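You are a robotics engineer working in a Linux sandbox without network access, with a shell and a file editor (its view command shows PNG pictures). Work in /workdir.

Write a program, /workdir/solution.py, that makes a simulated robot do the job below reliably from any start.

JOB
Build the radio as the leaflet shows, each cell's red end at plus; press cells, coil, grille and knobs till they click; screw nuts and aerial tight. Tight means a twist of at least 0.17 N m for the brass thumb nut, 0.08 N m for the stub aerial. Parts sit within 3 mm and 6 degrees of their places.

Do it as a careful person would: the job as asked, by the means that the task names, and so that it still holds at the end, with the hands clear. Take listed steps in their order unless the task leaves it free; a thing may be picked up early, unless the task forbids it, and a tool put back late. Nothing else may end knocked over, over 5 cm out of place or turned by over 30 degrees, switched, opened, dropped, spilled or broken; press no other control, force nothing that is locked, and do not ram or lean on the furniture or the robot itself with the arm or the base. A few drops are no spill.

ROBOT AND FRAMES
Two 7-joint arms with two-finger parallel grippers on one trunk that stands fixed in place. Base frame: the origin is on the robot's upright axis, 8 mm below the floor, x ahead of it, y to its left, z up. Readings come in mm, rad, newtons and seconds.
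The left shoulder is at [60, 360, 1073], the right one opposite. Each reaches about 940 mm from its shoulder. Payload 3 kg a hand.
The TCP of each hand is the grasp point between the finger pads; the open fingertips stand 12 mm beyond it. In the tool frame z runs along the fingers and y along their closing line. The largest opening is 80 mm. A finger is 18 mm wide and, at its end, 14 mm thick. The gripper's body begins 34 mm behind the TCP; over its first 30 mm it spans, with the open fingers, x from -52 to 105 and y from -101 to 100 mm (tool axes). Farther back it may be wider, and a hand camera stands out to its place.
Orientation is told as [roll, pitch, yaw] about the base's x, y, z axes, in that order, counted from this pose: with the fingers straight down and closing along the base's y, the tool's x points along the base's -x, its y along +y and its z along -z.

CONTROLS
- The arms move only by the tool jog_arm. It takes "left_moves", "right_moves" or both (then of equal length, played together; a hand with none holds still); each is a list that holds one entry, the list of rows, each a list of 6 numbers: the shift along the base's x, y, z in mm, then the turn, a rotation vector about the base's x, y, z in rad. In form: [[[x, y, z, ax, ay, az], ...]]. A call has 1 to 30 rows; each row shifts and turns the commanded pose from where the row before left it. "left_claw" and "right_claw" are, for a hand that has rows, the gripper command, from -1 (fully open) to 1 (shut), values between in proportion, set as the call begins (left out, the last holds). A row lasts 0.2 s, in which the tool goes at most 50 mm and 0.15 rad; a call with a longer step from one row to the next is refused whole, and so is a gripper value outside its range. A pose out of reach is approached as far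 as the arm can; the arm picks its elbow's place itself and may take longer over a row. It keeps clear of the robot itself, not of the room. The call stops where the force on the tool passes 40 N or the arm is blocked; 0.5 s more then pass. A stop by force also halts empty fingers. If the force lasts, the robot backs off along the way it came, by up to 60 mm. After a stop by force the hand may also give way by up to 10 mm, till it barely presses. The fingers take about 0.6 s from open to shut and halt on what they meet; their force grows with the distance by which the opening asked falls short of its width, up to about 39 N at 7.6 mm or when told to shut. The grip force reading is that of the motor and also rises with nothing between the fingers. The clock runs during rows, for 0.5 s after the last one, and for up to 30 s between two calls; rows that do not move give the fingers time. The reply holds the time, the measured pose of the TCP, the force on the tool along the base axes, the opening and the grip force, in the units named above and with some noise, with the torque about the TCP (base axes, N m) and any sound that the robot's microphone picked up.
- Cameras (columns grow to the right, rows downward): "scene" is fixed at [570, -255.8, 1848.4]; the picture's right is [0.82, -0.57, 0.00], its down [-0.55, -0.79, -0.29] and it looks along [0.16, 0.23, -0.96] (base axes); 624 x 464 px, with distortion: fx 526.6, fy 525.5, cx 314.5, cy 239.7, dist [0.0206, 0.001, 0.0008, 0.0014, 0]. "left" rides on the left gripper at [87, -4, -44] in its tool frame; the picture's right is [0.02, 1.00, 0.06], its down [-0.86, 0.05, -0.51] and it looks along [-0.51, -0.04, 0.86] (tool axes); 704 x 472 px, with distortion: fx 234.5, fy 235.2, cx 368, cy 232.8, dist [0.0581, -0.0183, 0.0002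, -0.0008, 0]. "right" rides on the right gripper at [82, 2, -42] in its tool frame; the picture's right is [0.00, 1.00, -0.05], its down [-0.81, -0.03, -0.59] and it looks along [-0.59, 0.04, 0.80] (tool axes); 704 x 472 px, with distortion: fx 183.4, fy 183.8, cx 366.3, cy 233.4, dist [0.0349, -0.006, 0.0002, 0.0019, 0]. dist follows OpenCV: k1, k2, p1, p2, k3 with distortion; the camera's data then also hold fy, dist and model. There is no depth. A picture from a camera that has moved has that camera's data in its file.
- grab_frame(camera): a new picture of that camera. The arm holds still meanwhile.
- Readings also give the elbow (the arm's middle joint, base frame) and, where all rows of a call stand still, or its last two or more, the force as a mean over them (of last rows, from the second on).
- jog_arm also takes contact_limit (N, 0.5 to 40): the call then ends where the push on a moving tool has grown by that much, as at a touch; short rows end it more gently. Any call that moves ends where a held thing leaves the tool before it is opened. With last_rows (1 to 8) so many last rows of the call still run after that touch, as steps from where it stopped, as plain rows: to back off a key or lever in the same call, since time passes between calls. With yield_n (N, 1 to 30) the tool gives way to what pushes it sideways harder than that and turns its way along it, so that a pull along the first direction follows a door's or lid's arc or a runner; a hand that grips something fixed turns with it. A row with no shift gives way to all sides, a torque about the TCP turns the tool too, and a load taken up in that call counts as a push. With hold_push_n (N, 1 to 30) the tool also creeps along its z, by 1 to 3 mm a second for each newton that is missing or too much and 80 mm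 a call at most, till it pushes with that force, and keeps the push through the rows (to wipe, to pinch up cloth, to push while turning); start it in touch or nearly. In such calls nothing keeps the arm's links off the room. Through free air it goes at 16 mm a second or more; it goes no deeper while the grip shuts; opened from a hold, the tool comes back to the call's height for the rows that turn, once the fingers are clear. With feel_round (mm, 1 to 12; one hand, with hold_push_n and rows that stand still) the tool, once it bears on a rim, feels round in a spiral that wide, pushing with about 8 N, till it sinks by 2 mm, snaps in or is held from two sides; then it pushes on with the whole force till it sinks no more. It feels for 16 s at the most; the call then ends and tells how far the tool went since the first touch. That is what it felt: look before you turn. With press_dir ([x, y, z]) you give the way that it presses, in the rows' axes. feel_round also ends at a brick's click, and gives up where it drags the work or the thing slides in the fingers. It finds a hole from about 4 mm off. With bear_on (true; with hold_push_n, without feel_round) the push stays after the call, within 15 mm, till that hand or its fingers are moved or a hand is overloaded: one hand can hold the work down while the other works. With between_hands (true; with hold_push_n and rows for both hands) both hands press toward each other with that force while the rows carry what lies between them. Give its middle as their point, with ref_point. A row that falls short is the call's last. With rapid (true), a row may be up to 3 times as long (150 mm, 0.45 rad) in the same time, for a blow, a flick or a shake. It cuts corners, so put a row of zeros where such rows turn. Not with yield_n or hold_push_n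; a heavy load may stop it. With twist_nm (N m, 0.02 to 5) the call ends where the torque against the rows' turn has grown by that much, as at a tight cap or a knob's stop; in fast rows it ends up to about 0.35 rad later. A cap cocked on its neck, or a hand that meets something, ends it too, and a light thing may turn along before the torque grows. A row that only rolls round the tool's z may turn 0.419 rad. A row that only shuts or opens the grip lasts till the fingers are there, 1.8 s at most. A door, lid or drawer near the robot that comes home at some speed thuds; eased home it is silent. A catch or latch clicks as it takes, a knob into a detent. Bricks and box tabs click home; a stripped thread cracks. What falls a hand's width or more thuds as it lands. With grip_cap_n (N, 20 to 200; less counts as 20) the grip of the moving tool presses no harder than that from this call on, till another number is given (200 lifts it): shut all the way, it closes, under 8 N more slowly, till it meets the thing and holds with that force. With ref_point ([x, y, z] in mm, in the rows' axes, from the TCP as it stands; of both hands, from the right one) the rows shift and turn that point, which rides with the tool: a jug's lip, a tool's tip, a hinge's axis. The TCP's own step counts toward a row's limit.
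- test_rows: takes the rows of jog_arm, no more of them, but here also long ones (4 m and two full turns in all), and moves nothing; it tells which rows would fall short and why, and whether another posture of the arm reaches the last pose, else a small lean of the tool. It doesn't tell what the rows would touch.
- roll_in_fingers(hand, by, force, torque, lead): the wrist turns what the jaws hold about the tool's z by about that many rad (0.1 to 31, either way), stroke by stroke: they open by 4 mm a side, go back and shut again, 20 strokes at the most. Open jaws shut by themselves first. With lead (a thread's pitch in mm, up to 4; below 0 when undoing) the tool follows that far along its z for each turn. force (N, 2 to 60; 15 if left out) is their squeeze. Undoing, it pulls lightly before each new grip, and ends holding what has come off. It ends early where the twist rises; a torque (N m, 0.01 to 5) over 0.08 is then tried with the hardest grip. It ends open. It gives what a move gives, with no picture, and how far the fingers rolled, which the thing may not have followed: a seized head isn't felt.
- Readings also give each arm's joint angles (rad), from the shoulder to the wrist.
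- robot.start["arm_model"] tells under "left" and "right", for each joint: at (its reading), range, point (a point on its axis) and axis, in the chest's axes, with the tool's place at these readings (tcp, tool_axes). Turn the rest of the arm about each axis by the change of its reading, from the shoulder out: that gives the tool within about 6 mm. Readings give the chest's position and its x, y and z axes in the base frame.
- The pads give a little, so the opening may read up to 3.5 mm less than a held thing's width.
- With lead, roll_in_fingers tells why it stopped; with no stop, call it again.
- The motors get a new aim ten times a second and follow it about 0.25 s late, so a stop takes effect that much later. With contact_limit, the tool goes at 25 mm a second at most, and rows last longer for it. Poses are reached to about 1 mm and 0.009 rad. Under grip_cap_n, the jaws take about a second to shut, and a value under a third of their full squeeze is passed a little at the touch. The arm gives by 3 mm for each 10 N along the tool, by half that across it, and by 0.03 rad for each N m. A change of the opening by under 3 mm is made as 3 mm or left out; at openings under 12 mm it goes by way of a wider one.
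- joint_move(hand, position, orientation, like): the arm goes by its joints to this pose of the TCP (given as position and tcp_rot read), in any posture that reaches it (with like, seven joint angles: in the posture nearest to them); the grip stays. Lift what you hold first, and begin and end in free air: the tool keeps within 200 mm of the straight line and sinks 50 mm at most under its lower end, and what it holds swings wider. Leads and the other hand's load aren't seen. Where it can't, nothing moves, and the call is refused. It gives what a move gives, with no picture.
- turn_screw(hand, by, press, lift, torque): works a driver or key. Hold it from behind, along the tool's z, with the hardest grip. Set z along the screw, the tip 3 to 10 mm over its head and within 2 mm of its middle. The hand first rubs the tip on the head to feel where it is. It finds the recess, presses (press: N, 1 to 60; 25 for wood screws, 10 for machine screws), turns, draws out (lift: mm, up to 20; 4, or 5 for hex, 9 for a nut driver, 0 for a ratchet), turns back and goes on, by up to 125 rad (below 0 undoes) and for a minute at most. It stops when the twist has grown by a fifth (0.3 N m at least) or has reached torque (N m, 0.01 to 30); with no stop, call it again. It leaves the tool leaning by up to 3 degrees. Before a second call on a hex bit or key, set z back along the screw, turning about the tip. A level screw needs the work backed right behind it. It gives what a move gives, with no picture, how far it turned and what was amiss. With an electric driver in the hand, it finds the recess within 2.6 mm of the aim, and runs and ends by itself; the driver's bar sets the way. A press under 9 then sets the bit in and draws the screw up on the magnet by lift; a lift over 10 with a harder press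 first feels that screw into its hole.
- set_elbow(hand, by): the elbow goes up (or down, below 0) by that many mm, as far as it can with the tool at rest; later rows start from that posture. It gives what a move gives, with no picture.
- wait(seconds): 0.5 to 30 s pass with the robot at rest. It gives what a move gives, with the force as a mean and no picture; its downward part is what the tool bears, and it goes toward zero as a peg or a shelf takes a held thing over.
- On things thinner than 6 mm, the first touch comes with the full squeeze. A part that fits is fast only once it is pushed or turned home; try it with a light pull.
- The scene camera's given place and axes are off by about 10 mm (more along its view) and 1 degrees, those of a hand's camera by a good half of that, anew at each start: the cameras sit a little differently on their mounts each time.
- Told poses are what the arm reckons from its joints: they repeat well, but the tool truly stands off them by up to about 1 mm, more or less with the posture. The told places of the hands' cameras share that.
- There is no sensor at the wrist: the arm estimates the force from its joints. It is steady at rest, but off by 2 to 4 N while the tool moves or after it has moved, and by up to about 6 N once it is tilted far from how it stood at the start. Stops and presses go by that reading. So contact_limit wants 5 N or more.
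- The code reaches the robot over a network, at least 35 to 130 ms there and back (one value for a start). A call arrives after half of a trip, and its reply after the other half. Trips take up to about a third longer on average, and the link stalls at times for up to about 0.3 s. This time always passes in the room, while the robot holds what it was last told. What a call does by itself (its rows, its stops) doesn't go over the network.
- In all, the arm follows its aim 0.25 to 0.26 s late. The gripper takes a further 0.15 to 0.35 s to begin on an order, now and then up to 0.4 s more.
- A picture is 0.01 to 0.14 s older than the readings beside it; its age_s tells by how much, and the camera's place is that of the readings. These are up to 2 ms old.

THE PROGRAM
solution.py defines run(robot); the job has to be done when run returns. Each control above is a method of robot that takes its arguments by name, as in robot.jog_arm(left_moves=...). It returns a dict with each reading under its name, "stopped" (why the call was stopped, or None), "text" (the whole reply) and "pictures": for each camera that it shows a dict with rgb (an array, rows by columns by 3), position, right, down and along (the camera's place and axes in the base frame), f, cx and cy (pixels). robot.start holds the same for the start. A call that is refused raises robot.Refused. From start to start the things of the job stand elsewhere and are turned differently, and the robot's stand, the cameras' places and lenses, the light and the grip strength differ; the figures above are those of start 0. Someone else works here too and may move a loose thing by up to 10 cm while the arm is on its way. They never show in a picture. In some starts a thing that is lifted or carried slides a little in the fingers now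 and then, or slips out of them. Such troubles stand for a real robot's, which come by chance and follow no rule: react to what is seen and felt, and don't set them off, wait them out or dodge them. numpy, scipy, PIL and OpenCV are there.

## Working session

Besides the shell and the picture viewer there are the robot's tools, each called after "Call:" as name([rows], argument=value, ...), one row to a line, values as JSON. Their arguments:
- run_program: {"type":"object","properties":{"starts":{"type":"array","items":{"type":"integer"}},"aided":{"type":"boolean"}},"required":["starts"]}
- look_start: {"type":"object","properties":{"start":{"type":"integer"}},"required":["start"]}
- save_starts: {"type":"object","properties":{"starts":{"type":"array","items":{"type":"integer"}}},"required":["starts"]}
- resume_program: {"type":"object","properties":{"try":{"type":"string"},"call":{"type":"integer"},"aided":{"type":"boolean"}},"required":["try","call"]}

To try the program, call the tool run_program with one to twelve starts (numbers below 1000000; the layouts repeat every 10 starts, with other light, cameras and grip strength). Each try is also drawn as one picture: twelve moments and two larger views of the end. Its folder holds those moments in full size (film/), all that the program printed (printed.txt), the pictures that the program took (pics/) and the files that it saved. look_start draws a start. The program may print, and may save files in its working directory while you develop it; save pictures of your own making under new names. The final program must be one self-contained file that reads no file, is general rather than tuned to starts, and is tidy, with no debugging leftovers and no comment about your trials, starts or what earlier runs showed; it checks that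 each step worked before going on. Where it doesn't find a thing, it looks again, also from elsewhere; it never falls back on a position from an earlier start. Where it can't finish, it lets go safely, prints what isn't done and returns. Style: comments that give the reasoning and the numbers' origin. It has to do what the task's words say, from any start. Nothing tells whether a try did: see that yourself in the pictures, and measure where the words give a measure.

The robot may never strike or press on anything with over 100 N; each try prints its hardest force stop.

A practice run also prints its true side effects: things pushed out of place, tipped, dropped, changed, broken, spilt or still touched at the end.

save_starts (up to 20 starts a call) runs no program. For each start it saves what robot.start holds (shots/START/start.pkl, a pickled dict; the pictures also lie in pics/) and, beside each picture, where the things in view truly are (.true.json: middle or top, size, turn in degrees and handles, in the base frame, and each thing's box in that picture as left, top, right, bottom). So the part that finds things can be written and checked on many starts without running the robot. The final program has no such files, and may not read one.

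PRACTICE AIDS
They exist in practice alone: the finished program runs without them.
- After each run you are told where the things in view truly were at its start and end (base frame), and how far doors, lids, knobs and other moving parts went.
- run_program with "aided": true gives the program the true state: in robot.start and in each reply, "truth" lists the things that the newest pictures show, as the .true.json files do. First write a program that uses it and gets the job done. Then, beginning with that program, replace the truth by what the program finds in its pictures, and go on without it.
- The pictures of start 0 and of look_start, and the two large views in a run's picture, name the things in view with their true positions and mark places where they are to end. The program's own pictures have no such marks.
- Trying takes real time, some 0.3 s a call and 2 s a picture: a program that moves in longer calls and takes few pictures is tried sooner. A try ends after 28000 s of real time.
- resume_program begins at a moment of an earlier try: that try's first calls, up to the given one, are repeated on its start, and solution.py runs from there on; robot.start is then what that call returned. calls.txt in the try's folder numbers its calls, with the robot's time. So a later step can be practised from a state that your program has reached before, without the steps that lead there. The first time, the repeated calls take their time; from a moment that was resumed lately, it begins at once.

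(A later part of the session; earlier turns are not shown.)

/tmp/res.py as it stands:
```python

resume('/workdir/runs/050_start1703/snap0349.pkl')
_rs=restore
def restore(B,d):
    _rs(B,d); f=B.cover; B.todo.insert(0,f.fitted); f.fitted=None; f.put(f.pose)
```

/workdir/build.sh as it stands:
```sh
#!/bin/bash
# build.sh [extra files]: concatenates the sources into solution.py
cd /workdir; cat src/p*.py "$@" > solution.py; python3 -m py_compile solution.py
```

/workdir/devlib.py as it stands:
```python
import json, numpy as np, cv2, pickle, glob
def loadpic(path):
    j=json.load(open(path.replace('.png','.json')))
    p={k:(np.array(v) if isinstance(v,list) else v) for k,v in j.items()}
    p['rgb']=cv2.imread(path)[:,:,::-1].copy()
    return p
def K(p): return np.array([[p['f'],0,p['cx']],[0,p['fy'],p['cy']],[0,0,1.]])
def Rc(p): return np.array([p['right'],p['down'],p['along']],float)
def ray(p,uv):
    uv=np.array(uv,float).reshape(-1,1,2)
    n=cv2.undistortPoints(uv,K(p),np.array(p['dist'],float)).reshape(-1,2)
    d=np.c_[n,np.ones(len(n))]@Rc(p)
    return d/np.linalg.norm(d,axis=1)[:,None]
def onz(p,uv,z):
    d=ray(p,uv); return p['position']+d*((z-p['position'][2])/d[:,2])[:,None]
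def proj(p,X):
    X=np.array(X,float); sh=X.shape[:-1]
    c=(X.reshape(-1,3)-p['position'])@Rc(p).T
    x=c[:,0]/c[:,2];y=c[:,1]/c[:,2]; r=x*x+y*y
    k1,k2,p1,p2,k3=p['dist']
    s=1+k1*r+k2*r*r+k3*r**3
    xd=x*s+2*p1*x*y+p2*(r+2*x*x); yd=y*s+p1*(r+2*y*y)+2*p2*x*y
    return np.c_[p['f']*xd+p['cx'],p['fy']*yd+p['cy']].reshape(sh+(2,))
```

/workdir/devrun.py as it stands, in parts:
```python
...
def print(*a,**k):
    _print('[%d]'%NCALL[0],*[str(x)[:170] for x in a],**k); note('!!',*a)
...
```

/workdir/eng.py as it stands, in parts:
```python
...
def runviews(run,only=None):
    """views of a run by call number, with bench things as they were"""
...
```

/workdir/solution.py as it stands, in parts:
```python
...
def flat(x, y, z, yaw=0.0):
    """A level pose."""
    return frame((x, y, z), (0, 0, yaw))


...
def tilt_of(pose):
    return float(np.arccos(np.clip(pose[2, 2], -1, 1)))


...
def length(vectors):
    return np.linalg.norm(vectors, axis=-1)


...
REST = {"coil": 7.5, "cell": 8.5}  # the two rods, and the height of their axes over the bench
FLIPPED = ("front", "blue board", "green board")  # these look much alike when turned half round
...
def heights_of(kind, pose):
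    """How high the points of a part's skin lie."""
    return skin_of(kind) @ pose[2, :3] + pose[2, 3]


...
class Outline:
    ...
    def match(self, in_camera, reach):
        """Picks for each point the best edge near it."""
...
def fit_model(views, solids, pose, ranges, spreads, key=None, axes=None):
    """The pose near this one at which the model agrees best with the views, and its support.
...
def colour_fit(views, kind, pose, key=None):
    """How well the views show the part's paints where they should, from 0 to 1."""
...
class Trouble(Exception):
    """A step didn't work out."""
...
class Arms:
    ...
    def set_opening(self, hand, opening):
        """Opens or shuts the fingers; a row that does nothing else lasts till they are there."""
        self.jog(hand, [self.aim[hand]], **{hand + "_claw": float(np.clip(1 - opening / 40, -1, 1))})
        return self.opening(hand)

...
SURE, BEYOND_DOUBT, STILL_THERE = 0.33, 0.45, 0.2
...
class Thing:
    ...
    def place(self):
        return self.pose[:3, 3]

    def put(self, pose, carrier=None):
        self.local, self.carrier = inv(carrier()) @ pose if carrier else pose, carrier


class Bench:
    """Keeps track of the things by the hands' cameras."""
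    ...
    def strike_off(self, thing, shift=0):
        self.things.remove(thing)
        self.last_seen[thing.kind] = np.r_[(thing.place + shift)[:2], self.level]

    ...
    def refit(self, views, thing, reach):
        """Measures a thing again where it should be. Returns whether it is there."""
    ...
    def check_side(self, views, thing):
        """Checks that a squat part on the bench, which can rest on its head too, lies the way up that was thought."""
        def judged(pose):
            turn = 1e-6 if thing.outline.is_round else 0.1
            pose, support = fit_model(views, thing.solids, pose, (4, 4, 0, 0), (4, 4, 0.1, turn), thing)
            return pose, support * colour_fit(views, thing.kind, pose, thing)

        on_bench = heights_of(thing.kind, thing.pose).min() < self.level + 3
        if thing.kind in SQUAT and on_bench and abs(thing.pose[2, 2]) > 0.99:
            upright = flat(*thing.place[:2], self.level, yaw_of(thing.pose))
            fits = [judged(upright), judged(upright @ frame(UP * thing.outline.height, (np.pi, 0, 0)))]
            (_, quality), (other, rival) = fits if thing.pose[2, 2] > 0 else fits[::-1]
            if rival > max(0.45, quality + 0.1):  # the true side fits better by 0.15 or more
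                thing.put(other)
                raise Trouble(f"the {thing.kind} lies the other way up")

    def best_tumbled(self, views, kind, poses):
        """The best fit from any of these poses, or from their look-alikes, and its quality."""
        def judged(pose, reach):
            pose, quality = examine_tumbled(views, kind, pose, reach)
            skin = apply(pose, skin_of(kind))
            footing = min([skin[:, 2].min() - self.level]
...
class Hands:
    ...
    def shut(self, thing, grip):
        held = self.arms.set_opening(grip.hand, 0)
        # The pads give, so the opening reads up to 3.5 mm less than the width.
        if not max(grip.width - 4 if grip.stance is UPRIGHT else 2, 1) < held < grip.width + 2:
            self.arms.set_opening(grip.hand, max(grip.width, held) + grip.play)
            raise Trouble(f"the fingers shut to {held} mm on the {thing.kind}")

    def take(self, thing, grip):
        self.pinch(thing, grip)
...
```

```bash
cd /workdir; cat flip2.py; cat eng.py; cat devrun.py; cat res.sh; grep -n "def find_at" -A42 solution.py; grep -n "self.shut(\|check_side\|FLIPPED" solution.py
```

```text
from eng import *; import sys,pickle
def cases():
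    out=[]
    for d in sorted(glob.glob('runs/02[34]_*')):
        run=d[5:]; cur=None; C=[]
        for l in open(d+'/log.txt'):
            m=re.match(r'   # \[(\d+)\] (take|refit|took) (nut|red knob|white knob|grille|speaker|choke|\d)',l)
            if not m: continue
            if m[2]=='take': cur=[m[3],set()]
            elif m[2]=='refit' and cur and cur[0]==m[3]: cur[1].add(int(m[1]))
            elif m[2]=='took' and cur: C.append((cur[0],sorted(cur[1])[-2:])); cur=None
        out.append((run,C))
    out.append(('025_start1108',[('nut',[115,118]),('red knob',[169,172]),('white knob',[225,228]),('grille',[280,283]),('speaker',[334,337]),('choke',[388,391])]))
    return out
if __name__=='__main__':
  rows=[]
  for run,C in cases():
    V=runviews(run,[n for _,ns in C for n in ns])
    for kind,ns in C:
        views=[V[n] for n in ns if n in V]
        if not views: continue
        v=views[-1]; t=min([t for t in v.things if t.kind==kind],key=lambda t:length(t.place-v.tool[:3,3]))
        for w in views: w.others=[o for o in v.others if o[0] is not t]
        h=heights_of(kind,np.eye(4)).max(); up=flat(*t.place[:2],v.level,yaw_of(t.pose)); r=[]
        for p in (up,up@frame((0,0,h+1.3*(kind=='grille')),(np.pi,0,0))):
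            p1,s1=fit_model(views,MODELS[kind],p,(2,2,0,0),(3,3,.1,1e-6),t)
            p2,s2=fit_model(views,MODELS[kind],p,(3,3,5,0),(3,3,5,1e-6),t)
            r+=[s1,s2,p2[2,3]-p[2,3]]
        rows.append((kind,run,ns[-1],len(views),*r))
  for r in sorted(rows,key=lambda r:(r[0],r[4]-r[7])): print('%-10s %s %4d %d  up %.2f | %.2f z%5.1f   down %.2f | %.2f z%5.1f'%r)
import glob,json,os,copy
_src=''.join(open(f).read() for f in sorted(glob.glob('/workdir/src/p[1-9]*.py')))
exec(compile(_src,'src','exec'))
import devlib
R0=np.diag([-1.,1,-1])
@functools.cache
def told_mount(start,h):
    import pickle
    d=pickle.load(open(f'/workdir/shots/{start}/start.pkl','rb'))
    T=frame(d[h+'_position']);T[:3,:3]=Rotation.from_euler('xyz',d[h+'_tcp_rot']).as_matrix()@R0
    return View(d['pictures'][h],Lens(),T,80).on_tool
def loadview(path,start,mounts,opening=80):
    h=path[:-4].split('_')[-1]; p=devlib.loadpic(path)
    v=View(p,mounts[h],np.eye(4),opening); v.hand=h; v.tool=v.on_tool@inv(told_mount(start,h)); v.on_tool=told_mount(start,h); v.name=path.split('/')[-1][:-4]; return v
def draw(v,items,scale=3,pad=25,rot=True):
    """items: list of (solids,pose); crop round them"""
    v=copy.copy(v); v.others=[o for o in v.others if not any(np.allclose(o[2],p) for _,p in items)]
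    px=[Outline(v,s,p).pixels(inv(v.camera)@p) for s,p in items]; A=np.vstack(px)
    if not len(A): A=np.array([[300,200],[400,300.]])
    lo=np.maximum(A.min(0)-pad,0).astype(int);hi=np.minimum(A.max(0)+pad,v.shape).astype(int)
    im=np.clip(v.image[lo[1]:hi[1],lo[0]:hi[0],::-1]*1.25,0,255).astype(np.uint8)
    if scale>20: scale=scale/max(hi-lo)
    im=cv2.resize(im,None,fx=scale,fy=scale,interpolation=cv2.INTER_CUBIC)
    for q in np.vstack(px):
        c=((q-lo+.5)*scale-.5); cv2.circle(im,tuple((c*16).astype(int)),12,(0,255,255),-1,cv2.LINE_AA,4)
    return cv2.rotate(im,cv2.ROTATE_180) if rot else im
def runviews(run,only=None):
    """views of a run by call number, with bench things as they were"""
    import pickle
    d=glob.glob(f'/workdir/runs/{run}*')[0]; P=[p for p in sorted(glob.glob(d+'/pics/*.png'),key=lambda p:int(p.split('/')[-1].split('_')[0])) if not p.split('/')[-1].startswith('000_')]
    K=sorted(glob.glob(d+'/view*.pkl')); P=P[len(P)-len(K):]; out={}
    for p,k in zip(P,K):
        n=int(k[-8:-4])
        if only is not None and n not in only: continue
        m=pickle.load(open(k,'rb')); L=Lens(); L.mount=m['mount']; L.bench_colour=m['colour']; L.bias=m.get('bias',np.zeros(3))
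        v=View(devlib.loadpic(p),L,m['tool'],m['opening']); v.hand=m['hand']; v.level=m['level']; v.path=p
        v.things=[]
        for kind,pose,f,held in m['things']:
            t=Thing(kind,pose); t.fitted=f; t.held=held; v.things.append(t)
        v.others=[(t,t.solids,t.pose) for t in v.things]; out[n]=v
    return out
class _FakeRobot:
    start={h+k:v for h in SIDE for k,v in (('_position',[450,470*SIDE[h],1020]),('_tcp_rot',[0,0,0]),('_opening',80))}
def snapB(run,n):
    import pickle
    d=pickle.load(open(glob.glob(f'/workdir/runs/{run}*/snap{n:04d}.pkl')[0],'rb')); B=Builder(_FakeRobot()); b=B.bench
    B.arms.aim=d['aim']; b.level=d['level']; b.clutter=d['clutter']; b.bare=d['bare']; b.ground=Ground([],*WORK_AREA,b.level,5)
    for k,p,f in d['things']:
        t=Thing(k,p); b.things.append(t)
        if f and k!='back': t.fitted=Step(*f); t.put(p,lambda: b.things[0].pose)
    B.todo=[Step(*s) for s in d['todo']]; B.home=d.get('home',{})
    return B


# ---- dev only
import pickle, json, os, time, traceback
def extra(r): return ' | '.join(l for l in r['text'].split('\n') if l.strip() and not re.match(r'(left_|right_|chest|left j|right j|time)',l))
def brief(r,h):
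    return '%s j%s %s rpy %s F %s op %s g %s %s'%(r['time'],np.round(r[h+'_joint angles'][:3],1).tolist(),r[h+'_position'],r[h+'_tcp_rot'],r[h+'_wrist_force'],r[h+'_opening'],r[h+'_grip_force'],extra(r)[:260])
_call=Arms.call; NCALL=[0]; LOG=open('log.txt','w')
def _logged(self,control,**a):
    r=_call(self,control,**a); NCALL[0]+=1
    h=a.get('hand') or a.get('camera') or ('left' if 'left_moves' in a else 'right')
    rows=a.get(h+'_moves'); o={k:(round(v,2) if isinstance(v,float) else v) for k,v in a.items() if not k.endswith('_moves') and k not in('press_dir','hand','camera')}
    LOG.write('%d %s %s %s %s -> %s\n'%(NCALL[0],control[:4],h,'%dr %s'%(len(rows[0]),np.round(np.sum(rows[0],0),2).tolist()) if rows else '',o or '',brief(r,h) if control!='grab_frame' and 'time' in r else '')); LOG.flush()
    return r
Arms.call=_logged
_print=print
def note(*a): _print('   # [%d]'%NCALL[0],*a,file=LOG); LOG.flush()
def print(*a,**k):
    _print('[%d]'%NCALL[0],*[str(x)[:170] for x in a],**k); note('!!',*a)
_look=Bench.look
def _look2(self,hand):
    v=_look(self,hand)
    pickle.dump(dict(tool=v.tool,opening=self.arms.opening(hand),hand=hand,mount=v.lens.mount,colour=v.lens.bench_colour,level=self.level,bias=v.lens.bias,things=[(t.kind,t.pose,bool(t.fitted),isinstance(t.carrier,functools.partial)) for t in self.things]),open('view%04d.pkl'%NCALL[0],'wb'))
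    return v
Bench.look=_look2
def snap(B):
    b=B.bench
    pickle.dump(dict(n=NCALL[0],aim=B.arms.aim,lenses={h:(l.mount,l.bench_colour,l.bias) for h,l in B.arms.lenses.items()},level=b.level,clutter=b.clutter,bare=b.bare,home=B.home,things=[(t.kind,t.pose,t.fitted and tuple(t.fitted)) for t in b.things],todo=[tuple(s) for s in B.todo]),open('snap%04d.pkl'%NCALL[0],'wb'))
def restore(B,d):
    b=B.bench; NCALL[0]=d['n']; B.arms.aim=d['aim']; b.level=d['level']; b.clutter=d['clutter']; b.bare=d['bare']
    b.ground=Ground([],*WORK_AREA,b.level,5); B.todo=[Step(*s) for s in d['todo']]; B.home=d['home']
    for h,(m,c,z) in d['lenses'].items(): L=B.arms.lenses[h]; L.mount=m; L.bench_colour=c; L.bias=z
    for k,p,f in d['things']:
        t=Thing(k,p); b.things.append(t)
        if f: t.fitted=Step(*f); t.put(p,B.on_radio)
R=lambda x,n=1: np.round(x,n).tolist()
def _wrap(cls,name,before=None,after=None):
    f=getattr(cls,name)
    def g(self,*a,**k):
        m=before(self,*a,**k) if before else None
        r=f(self,*a,**k)
        if after: after(self,m,r,*a,**k)
        return r
    setattr(cls,name,g)
LAST={}
_fm=fit_model
def fit_model(*a,**k):
    r=_fm(*a,**k); LAST['s']=(LAST.get('s',[])+[round(r[1],2)])[-3:]; return r
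_ex=examine
def examine(*a,**k):
    r=_ex(*a,**k); LAST['q']=(R(r[0][:3,3]-a[2][:3,3]),round(r[1],2)); return r
_cal=calibrate
def calibrate(*a):
    r=_cal(*a); LAST['c']=round(r[2],2); return r
_et=examine_tumbled
def examine_tumbled(*a,**k):
    r=_et(*a,**k); LAST['q']=(R(r[0][:3,3]-a[2][:3,3]),round(r[1],2),'at',R(r[0][:3,3]),'tilt',R(tilt_of(r[0]),2)); return r
_wrap(Bench,'refit',None,lambda s,m,r,v,t,reach: (reach!=4 or LAST['q'][1]<.4) and note('refit',t.kind,*LAST['q']))
_wrap(Bench,'check_side',None,lambda s,m,r,v,t: 0)
_wrap(Builder,'turn_over',lambda s,t,g: note('TURN OVER',t.kind),lambda s,m,r,t,g: note('turned',R(t.place,0),LAST['q']))
_wrap(Builder,'inspect',None,lambda s,m,r,k,p: note('FIND',k,R(p,0),bool(r[1]>SURE),round(r[1],2),'at',R(r[0][:3,3]),'tilt',R(tilt_of(r[0]),2)))
_wrap(Bench,'review',None,lambda s,m,r,v: note('REVIEW missing',s.missing(),'new',[(t.kind,*map(int,t.place[:2])) for t in r]))
_wrap(Builder,'learn_lens',None,lambda s,m,r,h,*a: note('calibrated',h,R(s.arms.lenses[h].mount[:3,3]),R(r[0][:3,3]),LAST['c']))
_wrap(Builder,'check_hold',lambda s,h,v:s.held[h].pose,lambda s,m,r,h,v: note('hold',R((inv(v.tool)@s.held[h].pose-inv(v.tool)@m)[:3,3]),R(turn_between(m,s.held[h].pose),3),LAST['s']))
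_wrap(Builder,'measure_radio',lambda s,*a:s.back.pose,lambda s,m,r,*a: note('radio',R(s.back.place-m[:3,3]),LAST['s'][-1]))
_wrap(Builder,'measure_seated',None,lambda s,m,r,v,t,seat,h: note('seated',t.kind,R((inv(s.back.pose@seat)@t.pose)[:3,3]),LAST['s'][-1]))
_wrap(Builder,'take',lambda s,t,g: note('take',t.kind,g.hand,R(t.place,0),'lean',R(lean_of(t.pose@g.local),2),R(lean_of(g.local),2),R(g.local[:3,3])),lambda s,m,r,t,g: note('took',g.width,s.arms.opening(g.hand)))
_wrap(Builder,'shift',lambda s,t,*a: note('SHIFT',t.kind,R(t.place,0)),lambda s,m,r,t,*a: note('shifted to',R(t.place,0)))
_wrap(Builder,'clear_the_way',None,lambda s,m,r,t,*a: note('GOAL',t.kind,R(t.place,0),'->',R(r[0][:3,3],0)))
_wrap(Builder,'fit',lambda s,st:(snap(s),note('STEP',st.kind,'cpu',round(time.process_time()))))
_wrap(Builder,'place_radio',lambda s:snap(s))
_wrap(Builder,'height_over',None,lambda s,m,r,t,seat: LAST.get('h')!=round(r,1) and (LAST.update(h=round(r,1)),note('height',t.kind,R((inv(s.back.pose@seat)@t.pose)[:3,3]))))
_wrap(Builder,'insert',lambda s,*a:LAST.update(n=NCALL[0]),lambda s,m,r,st,*a: note('INSERTED',st.kind,'calls',NCALL[0]-LAST['n']))
def resume(path):
    def set_up(self):
        restore(self,pickle.load(open(path,'rb')))
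        if len(self.todo)==len(STEPS): self.attempt(lambda _: self.place_radio())
    Builder.set_up=set_up
SETBACKS=(Trouble,)
#!/bin/bash
cd /workdir; printf "\nresume('/workdir/runs/$1/snap%04d.pkl')\n" $2 > /tmp/res.py; ./build.sh devrun.py /tmp/res.py
1556:    def find_at(self, kind, places):
1557-        """Looks for a missing part at one place after the other, until there is no doubt."""
1558-        bench, thing, best = self.bench, None, SURE
1559-        for place in places:
1560-            pose, quality = self.inspect(kind, place)
1561-            if quality > best and bench.over_bench(pose[None, :3, 3])[0]:
1562-                thing, best = Thing(kind, pose), quality
1563-            if best > BEYOND_DOUBT:
1564-                break
1565-        if thing:
1566-            if not bench.is_tumbled(thing):
1567-                thing.put(flat(*thing.place, yaw_of(thing.pose)))
1568-            bench.things.append(thing)
1569-            bench.found_again(thing)
1570-
1571-    def rise(self, hand, height):
1572-        self.go(hand, within_reach(hand, raised(self.arms.aim[hand], height), FULL_STRETCH), step=20)
1573-
1574-    def lower(self, hand, depth, step=1.5):
1575-        """Goes straight down by depth or till it touches. Returns whether it touched."""
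1576-        stop = self.arms.move(hand, raised(self.arms.aim[hand], -depth), step=step, contact_limit=6)
1577-        if stop and "the force on the tool" not in stop:
1578-            raise Trouble(f"the {hand} arm was stopped: {stop}")
1579-        return bool(stop)
1580-
1581-    def push(self, hand, force, rows=6, **options):
1582-        """Presses straight down with this force for a few still rows."""
1583-        return self.arms.jog(hand, [self.arms.aim[hand]] * rows, hold_push_n=force, press_dir=[0, 0, -1], **options)
1584-
1585-    # ---- taking and leaving
1586-
1587-    def approach(self, thing, grip):
1588-        """Measures the thing from close by, ending with the fingers just over it."""
1589-        arms, bench, hand = self.arms, self.bench, grip.hand
1590-        tips = apply(thing.pose @ grip.local, hand_corners(round(grip.width)))[:, 2].min()
1591-        over = 25 if thing.outline.radius > 100 else max(20, heights_of(thing.kind, thing.pose).max() - tips + 8)
1592-        views = []
1593-        for height, reach in ((over + 70, 6), (over, 2)):
1594-            self.travel(hand, within_reach(hand, withdrawn(thing.pose @ grip.local, height), FULL_STRETCH))
1595-            if abs(arms.opening(hand) - min(grip.width + 30, 80)) > 4:
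1596-                arms.set_opening(hand, grip.width + 30)
1597-            view, skin = bench.look(hand), apply(thing.pose, skin_of(thing.kind))
1598-            # A picture in which the radio or the fingers hide most of the thing tells nothing.
302:FLIPPED = ("front", "blue board", "green board")  # these look much alike when turned half round
746:    for flip in (0, np.pi) if flips and kind in FLIPPED else (0,):
1213:    def check_side(self, views, thing):
1604:        bench.check_side(views, thing)
1623:        self.shut(thing, grip)
1738:            self.shut(thing, way)
```

```bash
cd /workdir; cat > alike1.py <<'E'
from eng import *; import sys,pickle
TURN={'choke':np.pi/2,'blue board':np.pi,'green board':np.pi,'cell':np.pi,'front':np.pi}
def cases():
    for d in sorted(glob.glob('runs/028_*')+glob.glob('runs/050_*')+glob.glob('runs/024_*')):
        run=d[5:]; cur=None; C=[]
        for l in open(d+'/log.txt'):
            m=re.match(r'   # \[(\d+)\] (take|refit|took) (choke|blue board|green board|cell|front|\d|[a-z])',l)
            if not m: continue
            if m[2]=='take': cur=[m[3],set()] if m[3] in TURN else None
            elif m[2]=='refit' and cur and cur[0]==m[3]: cur[1].add(int(m[1]))
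            elif m[2]=='took' and cur: C.append((cur[0],sorted(cur[1])[-2:])); cur=None
        yield run,C
rows=[]
for run,C in cases():
    V=runviews(run,[n for _,ns in C for n in ns])
    for kind,ns in C:
        views=[V[n] for n in ns if n in V]
        if not views: continue
        v=views[-1]; t=min([t for t in v.things if t.kind==kind],key=lambda t:length(t.place-v.tool[:3,3]))
        if tilt_of(t.pose)>0.05 or t.place[2]-REST.get(kind,0)>v.level+3: continue
        for w in views: w.others=[o for o in v.others if o[0] is not t]
        def judged(pose):
            pose,s=fit_model(views,t.solids,pose,(4,4,0,0),(4,4,0.1,0.1),t); return pose,s*colour_fit(views,kind,pose,t),s
        a=judged(t.pose); b=judged(t.pose@flat(0,0,0,TURN[kind])); c=judged(b[0]@flat(0,0,0,-TURN[kind]))
        rows.append((kind,run,ns[-1],len(views),a[1],b[1],c[1],a[2],b[2]))
for k in TURN:
    R=sorted([r for r in rows if r[0]==k],key=lambda r:r[6]-r[5]); print(k,len(R),np.round(np.percentile([r[6]-r[5] for r in R],[0,10,50,100]),2),'wrong q',np.round(np.percentile([r[5] for r in R],[0,50,100]),2))
    for r in R[:5]: print('  %-10s %s %4d %d  true %.2f wrong %.2f back %.2f | support %.2f %.2f'%r)
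E
timeout 550 python3 -u alike1.py; sed -n 1525,1556p solution.py; sed -n 1640,1835p solution.py
```

```text
choke 42 [0.23 0.32 0.39 0.46] wrong q [0.34 0.43 0.5 ]
  choke      024_start1103  190 2  true 0.70 wrong 0.47 back 0.70 | support 0.72 0.54
  choke      028_start1205  230 2  true 0.73 wrong 0.47 back 0.73 | support 0.76 0.53
  choke      028_start1203  231 2  true 0.77 wrong 0.50 back 0.78 | support 0.80 0.60
  choke      050_start1703  184 2  true 0.72 wrong 0.45 back 0.74 | support 0.74 0.54
  choke      028_start1207  241 2  true 0.75 wrong 0.42 back 0.75 | support 0.78 0.50
blue board 48 [0.14 0.15 0.17 0.22] wrong q [0.46 0.54 0.63]
  blue board 050_start1709  371 2  true 0.69 wrong 0.54 back 0.69 | support 0.81 0.70
  blue board 028_start1219  394 2  true 0.68 wrong 0.53 back 0.67 | support 0.81 0.67
  blue board 028_start1209  309 2  true 0.69 wrong 0.54 back 0.68 | support 0.82 0.72
  blue board 028_start1208  275 2  true 0.72 wrong 0.57 back 0.72 | support 0.83 0.72
  blue board 050_start1707  373 2  true 0.78 wrong 0.62 back 0.77 | support 0.87 0.75
green board 51 [0.09 0.11 0.15 0.21] wrong q [0.25 0.5  0.62]
  green board 050_start1704  330 2  true 0.35 wrong 0.25 back 0.34 | support 0.71 0.54
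  green board 028_start1204  389 2  true 0.49 wrong 0.39 back 0.49 | support 0.77 0.68
  green board 024_start1111  223 2  true 0.44 wrong 0.34 back 0.44 | support 0.80 0.69
  green board 024_start1107  362 2  true 0.47 wrong 0.36 back 0.47 | support 0.64 0.55
  green board 028_start1202  287 2  true 0.63 wrong 0.51 back 0.62 | support 0.76 0.66
cell 90 [0.4  0.45 0.49 0.53] wrong q [0.23 0.31 0.34]
  cell       028_start1203  183 2  true 0.69 wrong 0.30 back 0.70 | support 0.72 0.70
  cell       024_start1107  251 2  true 0.65 wrong 0.25 back 0.65 | support 0.71 0.64
  cell       024_start1107  202 2  true 0.64 wrong 0.23 back 0.64 | support 0.70 0.59
  cell       024_start1101   98 2  true 0.66 wrong 0.26 back 0.67 | support 0.81 0.73
  cell       028_start1203  203 2  true 0.71 wrong 0.30 back 0.71 | support 0.79 0.71
front 33 [0.23 0.24 0.27 0.34] wrong q [0.46 0.59 0.65]
  front      024_start1106  332 2  true 0.83 wrong 0.60 back 0.83 | support 0.91 0.68
  front      028_start1204  497 2  true 0.82 wrong 0.59 back 0.82 | support 0.88 0.64
  front      024_start1107  457 2  true 0.86 wrong 0.62 back 0.86 | support 0.92 0.70
  front      028_start1219  463 2  true 0.84 wrong 0.61 back 0.84 | support 0.91 0.66
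  front      024_start1104  398 2  true 0.84 wrong 0.59 back 0.84 | support 0.90 0.65
    def park(self, hand, unless=None):
        """Takes the hand out of the way; with unless, only if the other isn't on its way to park."""
        if unless is not PARKED[OTHER[hand]] and length(self.arms.aim[hand][:3, 3] - PARKED[hand][:3, 3]) > 20:
            self.travel(hand, PARKED[hand])

    def look_from(self, hand, tool):
        self.travel(hand, within_reach(hand, tool))
        return self.bench.look(hand)

    def look_round(self, hand, place, higher=0):
        views = []
        for turn, lean, back, up in ALL_ROUND_VIEWS:
            heading = bearing(hand, place) + SIDE[hand] * turn
            tool = within_reach(hand, tool_pose(apply(flat(*place, heading), (-back, 0, up + higher)), heading, lean))
            while clearance(whole_hand(80), tool, self.bench.clutter) < 15:
                tool = frame((-10, 0, 10)) @ tool
            views.append(self.look_from(hand, tool))
        return views

    def inspect(self, kind, place):
        """Looks from all round for a part near this place, at any tilt. Returns its pose and the fit's quality."""
        hand = min(SIDE, key=lambda hand: length(place - SHOULDER[hand]))
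        views = self.look_round(hand, place, max(25, OUTLINES[kind].height - 20))  # it may stand on the radio
        fits, shunned = [], []
        # Something else of its colour may draw all the guesses, so the next ones keep away from there.
        while len(fits) < 2 and not any(quality > BEYOND_DOUBT for _, quality in fits):
            guesses = tumbled_poses(views, kind, place, self.bench.cloud(), shunned)
            fits.append(self.bench.best_tumbled(views, kind, guesses))
            shunned.append(apply(guesses[0], OUTLINES[kind].middle))
        return max(fits, key=lambda fit: fit[1])

    def find_at(self, kind, places):
        """Notes that the thing rides on the hand, whose fingers have brought it to their middle and square to them."""
        local = inv(grip.local)
        local[[0, 2], 3] = (inv(self.arms.pose(grip.hand)) @ thing.pose)[[0, 2], 3]
        thing.local, thing.carrier = local, functools.partial(self.arms.pose, grip.hand)
        self.held[grip.hand], self.stance[grip.hand], self.slipped[grip.hand] = thing, grip.stance, False

    def grip_of(self, hand):
        return Grip(hand, inv(self.held[hand].local), self.arms.opening(hand), stance=self.stance[hand])

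    def has_slipped(self, hand):
        """Whether the thing was felt to leave the fingers, or they have shut on nothing."""
        return self.slipped[hand] or self.arms.opening(hand) < 2

    def check_hold(self, hand, view):
        """Measures how the thing sits in the fingers, where it may have slid down."""
        thing, level = self.held[hand], flat(*view.tool[:3, 3], heading_of(view.tool))
        if self.has_slipped(hand):
            raise Trouble(f"the {thing.kind} has slipped out of the fingers")
        # (mm slid, ranges, spreads): it sits as taken, has slid, or has slid and swung; a tall part can slide far.
        accounts = [(0, (), (0.4, 0.3, 0.4, 0.01, 0.002, 0.005)),
                    (5, (1.5, 0, 7), (0.5, 0.3, 5, 0.01, 0.002, 0.01)),
                    (4, (4, 0, 7, 0, 0, 0.25), (4, 0.5, 5, 0.02, 0.01, 0.2))]
        accounts += [(22, (1.5, 0, 12), accounts[1][2])] * (slide_of(thing.kind) > 14)
        fits = [fit_model([view], thing.solids, raised(thing.pose, -slid), ranges, spreads, thing, level)
                for slid, ranges, spreads in accounts]
        # The simplest account of the picture wins unless another fits clearly better.
        pose, _ = fits[int(np.argmax([support - 0.04 * min(i, 2) for i, (_, support) in enumerate(fits)]))]
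        thing.put(pose, thing.carrier)

    def release(self, hand, play, carrier=None):
        thing, pose = self.held[hand], self.held[hand].pose
        self.arms.set_opening(hand, self.arms.opening(hand) + play)
        self.held[hand] = None
        thing.put(pose, carrier)

    def leaving(self, kind, grip, place):
        """The pose nearest to its stance that a grip can leave a part in, at most 3 mm over the bench."""
        wanted = place @ grip.stance @ grip.local
        for lean in np.linspace(np.clip(lean_of(wanted), -STEEPEST, STEEPEST), 0, 15):
            tool = tool_pose(wanted[:3, 3], heading_of(wanted), lean)
            pose = tool @ inv(grip.local)
            foot = heights_of(kind, pose).min()
            drop = max(0, foot + 1.5 - apply(tool, hand_corners(round(grip.width)))[:, 2].min())
            if drop < 3:
                break
        return raised(pose, self.bench.level - foot + drop)

    def set_down(self, hand, pose):
        """Stands the held thing on the bench."""
        thing = self.held[hand]

        def goal():
            return self.leaving(thing.kind, self.grip_of(hand), pose) @ inv(thing.local)

        self.travel(hand, raised(goal(), slide_of(thing.kind) + 2))
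        self.check_hold(hand, self.bench.look(hand))
        self.go(hand, raised(goal(), 8))
        self.lower(hand, 10, 2)
        self.release(hand, PLAY)
        tipped = tilt_of(thing.pose) > 0.1 or self.stance[hand] is not UPRIGHT
        thing.put(flat(*thing.place[:2], self.bench.level + REST.get(thing.kind, 0), yaw_of(thing.pose)))
        self.rise(hand, thing.outline.height + 10)
        if tipped:  # it has still had to fall onto its foot, or onto its side
            self.bench.strike_off(thing)
            self.find_at(thing.kind, [self.bench.last_seen[thing.kind]])

    def put_back(self, hand):
        """Stands the held thing where it was taken from, or on a free spot."""
        thing = self.held[hand]
        pose = self.resting_place(thing, self.grip_of(hand), fitting_grips(thing.kind))
        if pose is None:
            raise Trouble(f"there is no room to put the {thing.kind} down")
        self.set_down(hand, pose)

    def turn_over(self, thing, grip):
        """Passes a thing that was taken foot up to the other hand, which stands it on its foot."""
        arms, giver, taker = self.arms, grip.hand, OTHER[grip.hand]
        # The hands meet nearly level, so high that their bodies clear the tallest part.
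        place = np.array([660, 0, self.bench.level + 200])
        upright = tool_pose(place, SIDE[taker] * np.pi / 2)
        facing = frame(place, (1.35 * SIDE[giver], 0, 0)) @ FINGERS_DOWN
        # Of the taker's grips, this one sets the two pairs of fingers crosswise.
        way = max(grips_for(taker, GRIPS[thing.kind]),
                  key=lambda way: (facing @ inv(way.local) @ grip.local)[:3, 1] @ upright[:3, 1])
        self.travel(giver, upright)
        self.check_hold(giver, self.bench.look(giver))
        arms.set_opening(taker, way.width + 16)
        try:
            self.go(giver, facing @ inv(way.local) @ inv(thing.local))
            self.go(taker, thing.pose @ way.local @ frame(-45 * UP))
            view = self.bench.look(taker)
            view.others.append((giver, gripper(round(arms.opening(giver))), arms.pose(giver)))
            pose, quality = examine_tumbled([view], thing.kind, thing.pose, 2, thing)
            if quality < STILL_THERE:
                raise Trouble(f"the {taker} hand doesn't see the {thing.kind} in the other")
            goal = frame(np.clip(pose[:3, 3] - thing.place, -2, 2)) @ thing.pose @ way.local
            self.go(taker, goal, step=4, contact_limit=8)
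            arms.settle(taker, goal, 0.7)
            self.shut(thing, way)
            self.release(giver, 16)
            self.carry(thing, way)
        finally:
            empty = giver if self.held[taker] else taker
            arms.move(empty, arms.aim[empty] @ frame(-50 * UP), PARKED[empty])
            self.go(OTHER[empty], tool_pose(place, heading_of(arms.aim[OTHER[empty]])))
        self.put_back(taker)

    # ---- making room

    def handling_grips(self, thing, pinches):
        """Those of these pinches, shifted a little, that a hand has room for, with their costs."""
        kind, cloud, options, found = thing.kind, self.bench.cloud(), [], []
        for pinch, cost in pinches(thing):
            tool = thing.pose @ pinch.local
            lean = abs(lean_of(tool))
            hands = [hand for hand in SIDE if lean < STEEPEST and in_reach(hand, raised(tool, 10), FULL_STRETCH + 4)]
            # Rising keeps the tips off the ground; 2 mm short of the tips, the pads still hold.
            for hand, rise, aside in itertools.product(hands, (3, 7, 10), (0, -5, 5)):
                local = inv(thing.pose) @ raised(tool, rise) @ frame((aside, 0, 0))
                if abs((inv(local) @ pinch.local)[0, 3]) < 7.5:
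                    options += [(cost + 2 * lean + 0.025 * rise ** 2 + 0.3 * abs(aside) + 1.5 * (play < PLAY),
                                 pinch._replace(hand=hand, local=local, play=play)) for play in (PLAY, 4)]
        middle, enough = apply(thing.pose, thing.outline.middle), collections.Counter()
        near, others = (points[length(points - middle) < 60] for points in (cloud, self.bench.cloud(thing)))
        for cost, grip in sorted(options, key=lambda option: option[0]):
            tool, opening = thing.pose @ grip.local, round(grip.width + grip.play)
            if enough[grip.hand] < 25 and clearance(gripper(opening), tool, near, 1) > 0:
                # Anything else between the pads would be pushed aside or pinched along.
                caught = (np.abs(apply(inv(tool), others)) < (10, opening / 2, TIP)).all(1).any()
                risk = self.taking_cost(grip, thing.pose, cloud, FULL_STRETCH) + 6 * caught
                if risk < np.inf:
                    righting = grip.stance is UPRIGHT and tilt_of(thing.pose) < HEAD_DOWN
                    tilt = tilt_of(self.leaving(kind, grip, UPRIGHT)) if righting else 0
                    found.append((cost + 8 * tilt + 0.5 * risk + RISKY * (risk > 6.8), grip))
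                    enough[grip.hand] += 1 if tilt < 0.4 and risk < 6.8 else 0.1
        return found

    def free_spots(self, thing, keep_out):
        """Places for the thing on the bare bench, the near and roomy ones first."""
        spots = np.array([(x, y, self.bench.level + REST.get(thing.kind, 0))
                          for x in range(480, 860, 15) for y in range(-420, 421, 15)])
        taken = [(other.kind, other.pose) for other in self.bench.things if other is not thing] + list(keep_out)
        room = np.min([gap(kind, pose, spots) for kind, pose in taken] + [self.bench.bare_round(spots)], 0)
        room -= length(thing.outline.size) if not thing.outline.is_round else thing.outline.size[0]
        order = np.argsort(length(spots - thing.place) - 8 * np.minimum(room, 35))
        return spots[order][room[order] > 12]

    def shift(self, thing, later, keep_out=()):
        """Moves a thing to where it can be taken by one of the later grips."""
        options, tried = self.handling_grips(thing, square_pinches), collections.Counter()
        if all(cost > ROUGH for cost, _ in options):
            options += self.handling_grips(thing, rough_pinches)
        for _, grip in sorted(options, key=lambda option: option[0]):
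            if grip.stance is UPRIGHT and tilt_of(thing.pose) > HEAD_DOWN:
                self.take(thing, grip)
                return self.turn_over(thing, grip)
            tried[grip.hand, grip.stance is UPRIGHT] += 1
            if tried[grip.hand, grip.stance is UPRIGHT] < 3:
                pose = self.resting_place(thing, grip, later, keep_out)
                if pose is not None:
                    self.take(thing, grip)
                    return self.set_down(grip.hand, pose)
        self.bench.strike_off(thing)  # it may have been seen wrongly, so it is looked for afresh
        raise Trouble(f"there is no way to move the {thing.kind}")

    def resting_place(self, thing, grip, later, keep_out=()):
        """A pose on the bench that this grip can leave the thing in, and one of the later grips take it from."""
        cloud, hands = self.bench.cloud(thing), {way.hand for way in later}
        furthest = EASY_STRETCH + 60 * abs(lean_of(grip.stance @ grip.local))
        spots = [spot for spot in self.free_spots(thing, keep_out)
                 if any(in_reach(hand, tool_pose(spot, 0), EASY_STRETCH - 12) for hand in hands)
                 and stretch_of(grip.hand, tool_pose(spot, 0)) < furthest]
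        yaw = heading_of(thing.pose @ grip.local) - heading_of(grip.stance @ grip.local)
        poses = [flat(*spot, yaw + turn) for spot in spots[:60] for turn in (0, 0.8, -0.8, 1.6, -1.6)]
        if self.bench.is_tumbled(thing) and thing.kind in self.home and not keep_out:
            poses.insert(0, self.home[thing.kind])
        for pose in poses:
            left = self.leaving(thing.kind, grip, pose)
            if (clearance(thing.solids, left, cloud) > 3 and self.taking_cost(grip._replace(play=PLAY), left, cloud) < 5
                    and any(self.taking_cost(way, pose, cloud) < 3.5 for way in later[::1 + len(later) // 12])):
                return pose
        return None


# ---------------------------------------------------------------- setting up the bench

# (place, lean) for the left hand; the right mirrors it.
OVERVIEW = (((600, 285, 970), -0.25), ((770, 270, 980), 0), ((620, 40, 1000), 0))
# What one overview doesn't show is looked for from other places: (shift, heading).
OTHER_PLACES = (((0, 0, 0), 0.0), ((-30, -70, -50), 0.5), ((30, 60, -60), -0.5))
LID = RIM + FACE + 0.6  # the front shell's face over the back shell's underside
# The leaflet's steps: the part and its seat in the back shell; the heights over that seat, felt
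# by touch, at which it first meets its guides and at which it rests in them; what makes it fast.
Step = collections.namedtuple("Step", "kind seat entry rests finish")
STEPS = (
    [Step("coil", flat(*COIL_AT, 19.6), 10, 1.5, "press")]
```

```bash
cd /workdir; cat ed.py; python3 - <<'E'
import glob
def sub(a,b):
    hits=[f for f in glob.glob('src/p*.py') if a in open(f).read()]
    assert len(hits)==1,(a,hits)
    s=open(hits[0]).read(); assert s.count(a)==1
    open(hits[0],'w').write(s.replace(a,b))
sub('''FLIPPED = ("front", "blue board", "green board")  # these look much alike when turned half round
SQUAT = ("choke", "speaker", "nut", "grille", "red knob", "white knob")
''','''# Turned by so much, these parts look much the same from afar.
LOOK_ALIKE = {"front": np.pi, "blue board": np.pi, "green board": np.pi, "cell": np.pi, "choke": np.pi / 2}
SQUAT = ("choke", "speaker", "nut", "grille", "red knob", "white knob")  # these can rest on their heads too
''')
sub('''    for flip in (0, np.pi) if flips and kind in FLIPPED else (0,):''','''    for flip in (0, LOOK_ALIKE[kind]) if flips and kind in LOOK_ALIKE else (0,):''')
sub('''    def check_side(self, views, thing):
        """Checks that a squat part on the bench, which can rest on its head too, lies the way up that was thought."""
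''','''    def check_stance(self, views, thing):
        """Checks in close views that a part on the bench lies the way up and the way round that was thought."""
''')
sub('''        on_bench = heights_of(thing.kind, thing.pose).min() < self.level + 3
        if thing.kind in SQUAT and on_bench and abs(thing.pose[2, 2]) > 0.99:
''','''        if heights_of(thing.kind, thing.pose).min() > self.level + 3 or abs(thing.pose[2, 2]) < 0.99:
            return
        if thing.kind in SQUAT:
''')
sub('''                raise Trouble(f"the {thing.kind} lies the other way up")
''','''                raise Trouble(f"the {thing.kind} lies the other way up")
        if thing.kind in LOOK_ALIKE:
            other, rival = judged(thing.pose @ flat(0, 0, 0, LOOK_ALIKE[thing.kind]))
            if rival > max(SURE, 1.12 * judged(thing.pose)[1]):  # the true way round fits better by a fifth or more
                thing.put(other)
                raise Trouble(f"the {thing.kind} lies another way round")
''')
sub('''        bench.check_side(views, thing)''','''        bench.check_stance(views, thing)''')
sub('''            self.arms.set_opening(grip.hand, max(grip.width, held) + grip.play)
''','''            self.arms.set_opening(grip.hand, max(grip.width, held) + grip.play)
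            if not thing.carrier and thing.kind != "back":
                self.bench.strike_off(thing)  # it doesn't lie as was thought, so it is looked for afresh
''')
E
sed -i "s/_wrap(Bench,'check_side'.*//" devrun.py; ./build.sh; awk 'length>120' solution.py; grep -n "def pinch" -A25 solution.py; grep -n "suppress\|except " solution.py
cat > alike2.py <<'E'
# check_stance on every approach of logged runs: must never fire from the true pose, always from the look-alike
from eng import *; import sys,pickle
n=collections.Counter()
for d in sorted(glob.glob('runs/028_*')+glob.glob('runs/050_*')+glob.glob('runs/042_*')):
    run=d[5:]; L=[re.match(r'   # \[(\d+)\] refit (choke|blue board|green board|cell|front) ',l) for l in open(d+'/log.txt') if ' refit ' in l]
    L=[(int(m[1]),m[2]) if m else None for m in L]
    C=[(a[1],[a[0],b[0]]) for a,b,c in zip(L,L[1:],L[2:]) if a and b and b==c and a[1]==b[1] and 0<b[0]-a[0]<6]
    V=runviews(run,[x for _,ns in C for x in ns])
    for kind,ns in C:
        views=[V[x] for x in ns if x in V]
        if not views: continue
        v=views[-1]; t=min([t for t in v.things if t.kind==kind],key=lambda t:length(t.place-v.tool[:3,3]))
        for w in views: w.others=[o for o in v.others if o[0] is not t]
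        B=Bench(None); B.level=v.level; B.things=v.things; B.refit(views,t,0); p=t.pose
        if heights_of(kind,p).min()>v.level+3 or abs(p[2,2])<.99: continue
        n[kind]+=1
        try: B.check_stance(views,t)
        except Trouble as e: print('FIRED from believed',run,ns,e); n['false']+=1
        t.put(p@flat(0,0,0,LOOK_ALIKE[kind]))
        try: B.check_stance(views,t); print('MISSED',run,ns,kind,round(p[2,2])); n['missed']+=1
        except Trouble as e:
            if 'round' not in str(e): print('other',run,ns,e)
print(n)
E
timeout 570 python3 -u alike2.py
```

```text
def sub(p,a,b,cnt=1):
    p='/workdir/'+p; s=open(p).read(); assert a in s,(p,a); open(p,'w').write(s.replace(a,b,cnt))
def between(p,a,b,new):
    p='/workdir/'+p; s=open(p).read(); i=s.index(a); j=s.index(b,i) if b else len(s); open(p,'w').write(s[:i]+new+s[j:])
1618:    def pinch(self, thing, grip):
1619-        """Brings the fingers down round the thing and shuts them."""
1620-        arms, hand = self.arms, grip.hand
1621-        self.approach(thing, grip)
1622-        goal = thing.pose @ grip.local
1623-        self.misses.append(goal)
1624-        arms.set_opening(hand, grip.width + grip.play)
1625-        self.go(hand, within_reach(hand, withdrawn(goal, arms.aim[hand][2, 3] - goal[2, 3]), FULL_STRETCH))
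1626-        # A touch within 3.5 mm of the goal is the bench, whose height is known to about 1 mm.
1627-        if arms.move(hand, goal, step=4, contact_limit=7) and arms.pose(hand)[2, 3] > goal[2, 3] + 3.5:
1628-            raise Trouble(f"the fingers met something on the way down to the {thing.kind}")
1629-        arms.settle(hand, raised(goal, max(0, arms.aim[hand][2, 3] - goal[2, 3])), 0.7)
1630-        self.shut(thing, grip)
1631-        self.misses.pop()
1632-
1633-    def shut(self, thing, grip):
1634-        held = self.arms.set_opening(grip.hand, 0)
1635-        # The pads give, so the opening reads up to 3.5 mm less than the width.
1636-        if not max(grip.width - 4 if grip.stance is UPRIGHT else 2, 1) < held < grip.width + 2:
1637-            self.arms.set_opening(grip.hand, max(grip.width, held) + grip.play)
1638-            if not thing.carrier and thing.kind != "back":
1639-                self.bench.strike_off(thing)  # it doesn't lie as was thought, so it is looked for afresh
1640-            raise Trouble(f"the fingers shut to {held} mm on the {thing.kind}")
1641-
1642-    def take(self, thing, grip):
1643-        self.pinch(thing, grip)
992:        except self.robot.Refused as refusal:
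2377:                with contextlib.suppress(Trouble):
2402:            except SETBACKS as trouble:
2427:        except SETBACKS as trouble:
Counter({'cell': 89, 'front': 61, 'green board': 52, 'blue board': 50, 'choke': 49})
```

```bash
cd /workdir; ./build.sh; python3 -c "import solution"; cp -r src src_ctx12; grep -c pickle solution.py; rm -rf __pycache__
```

```text
0
```

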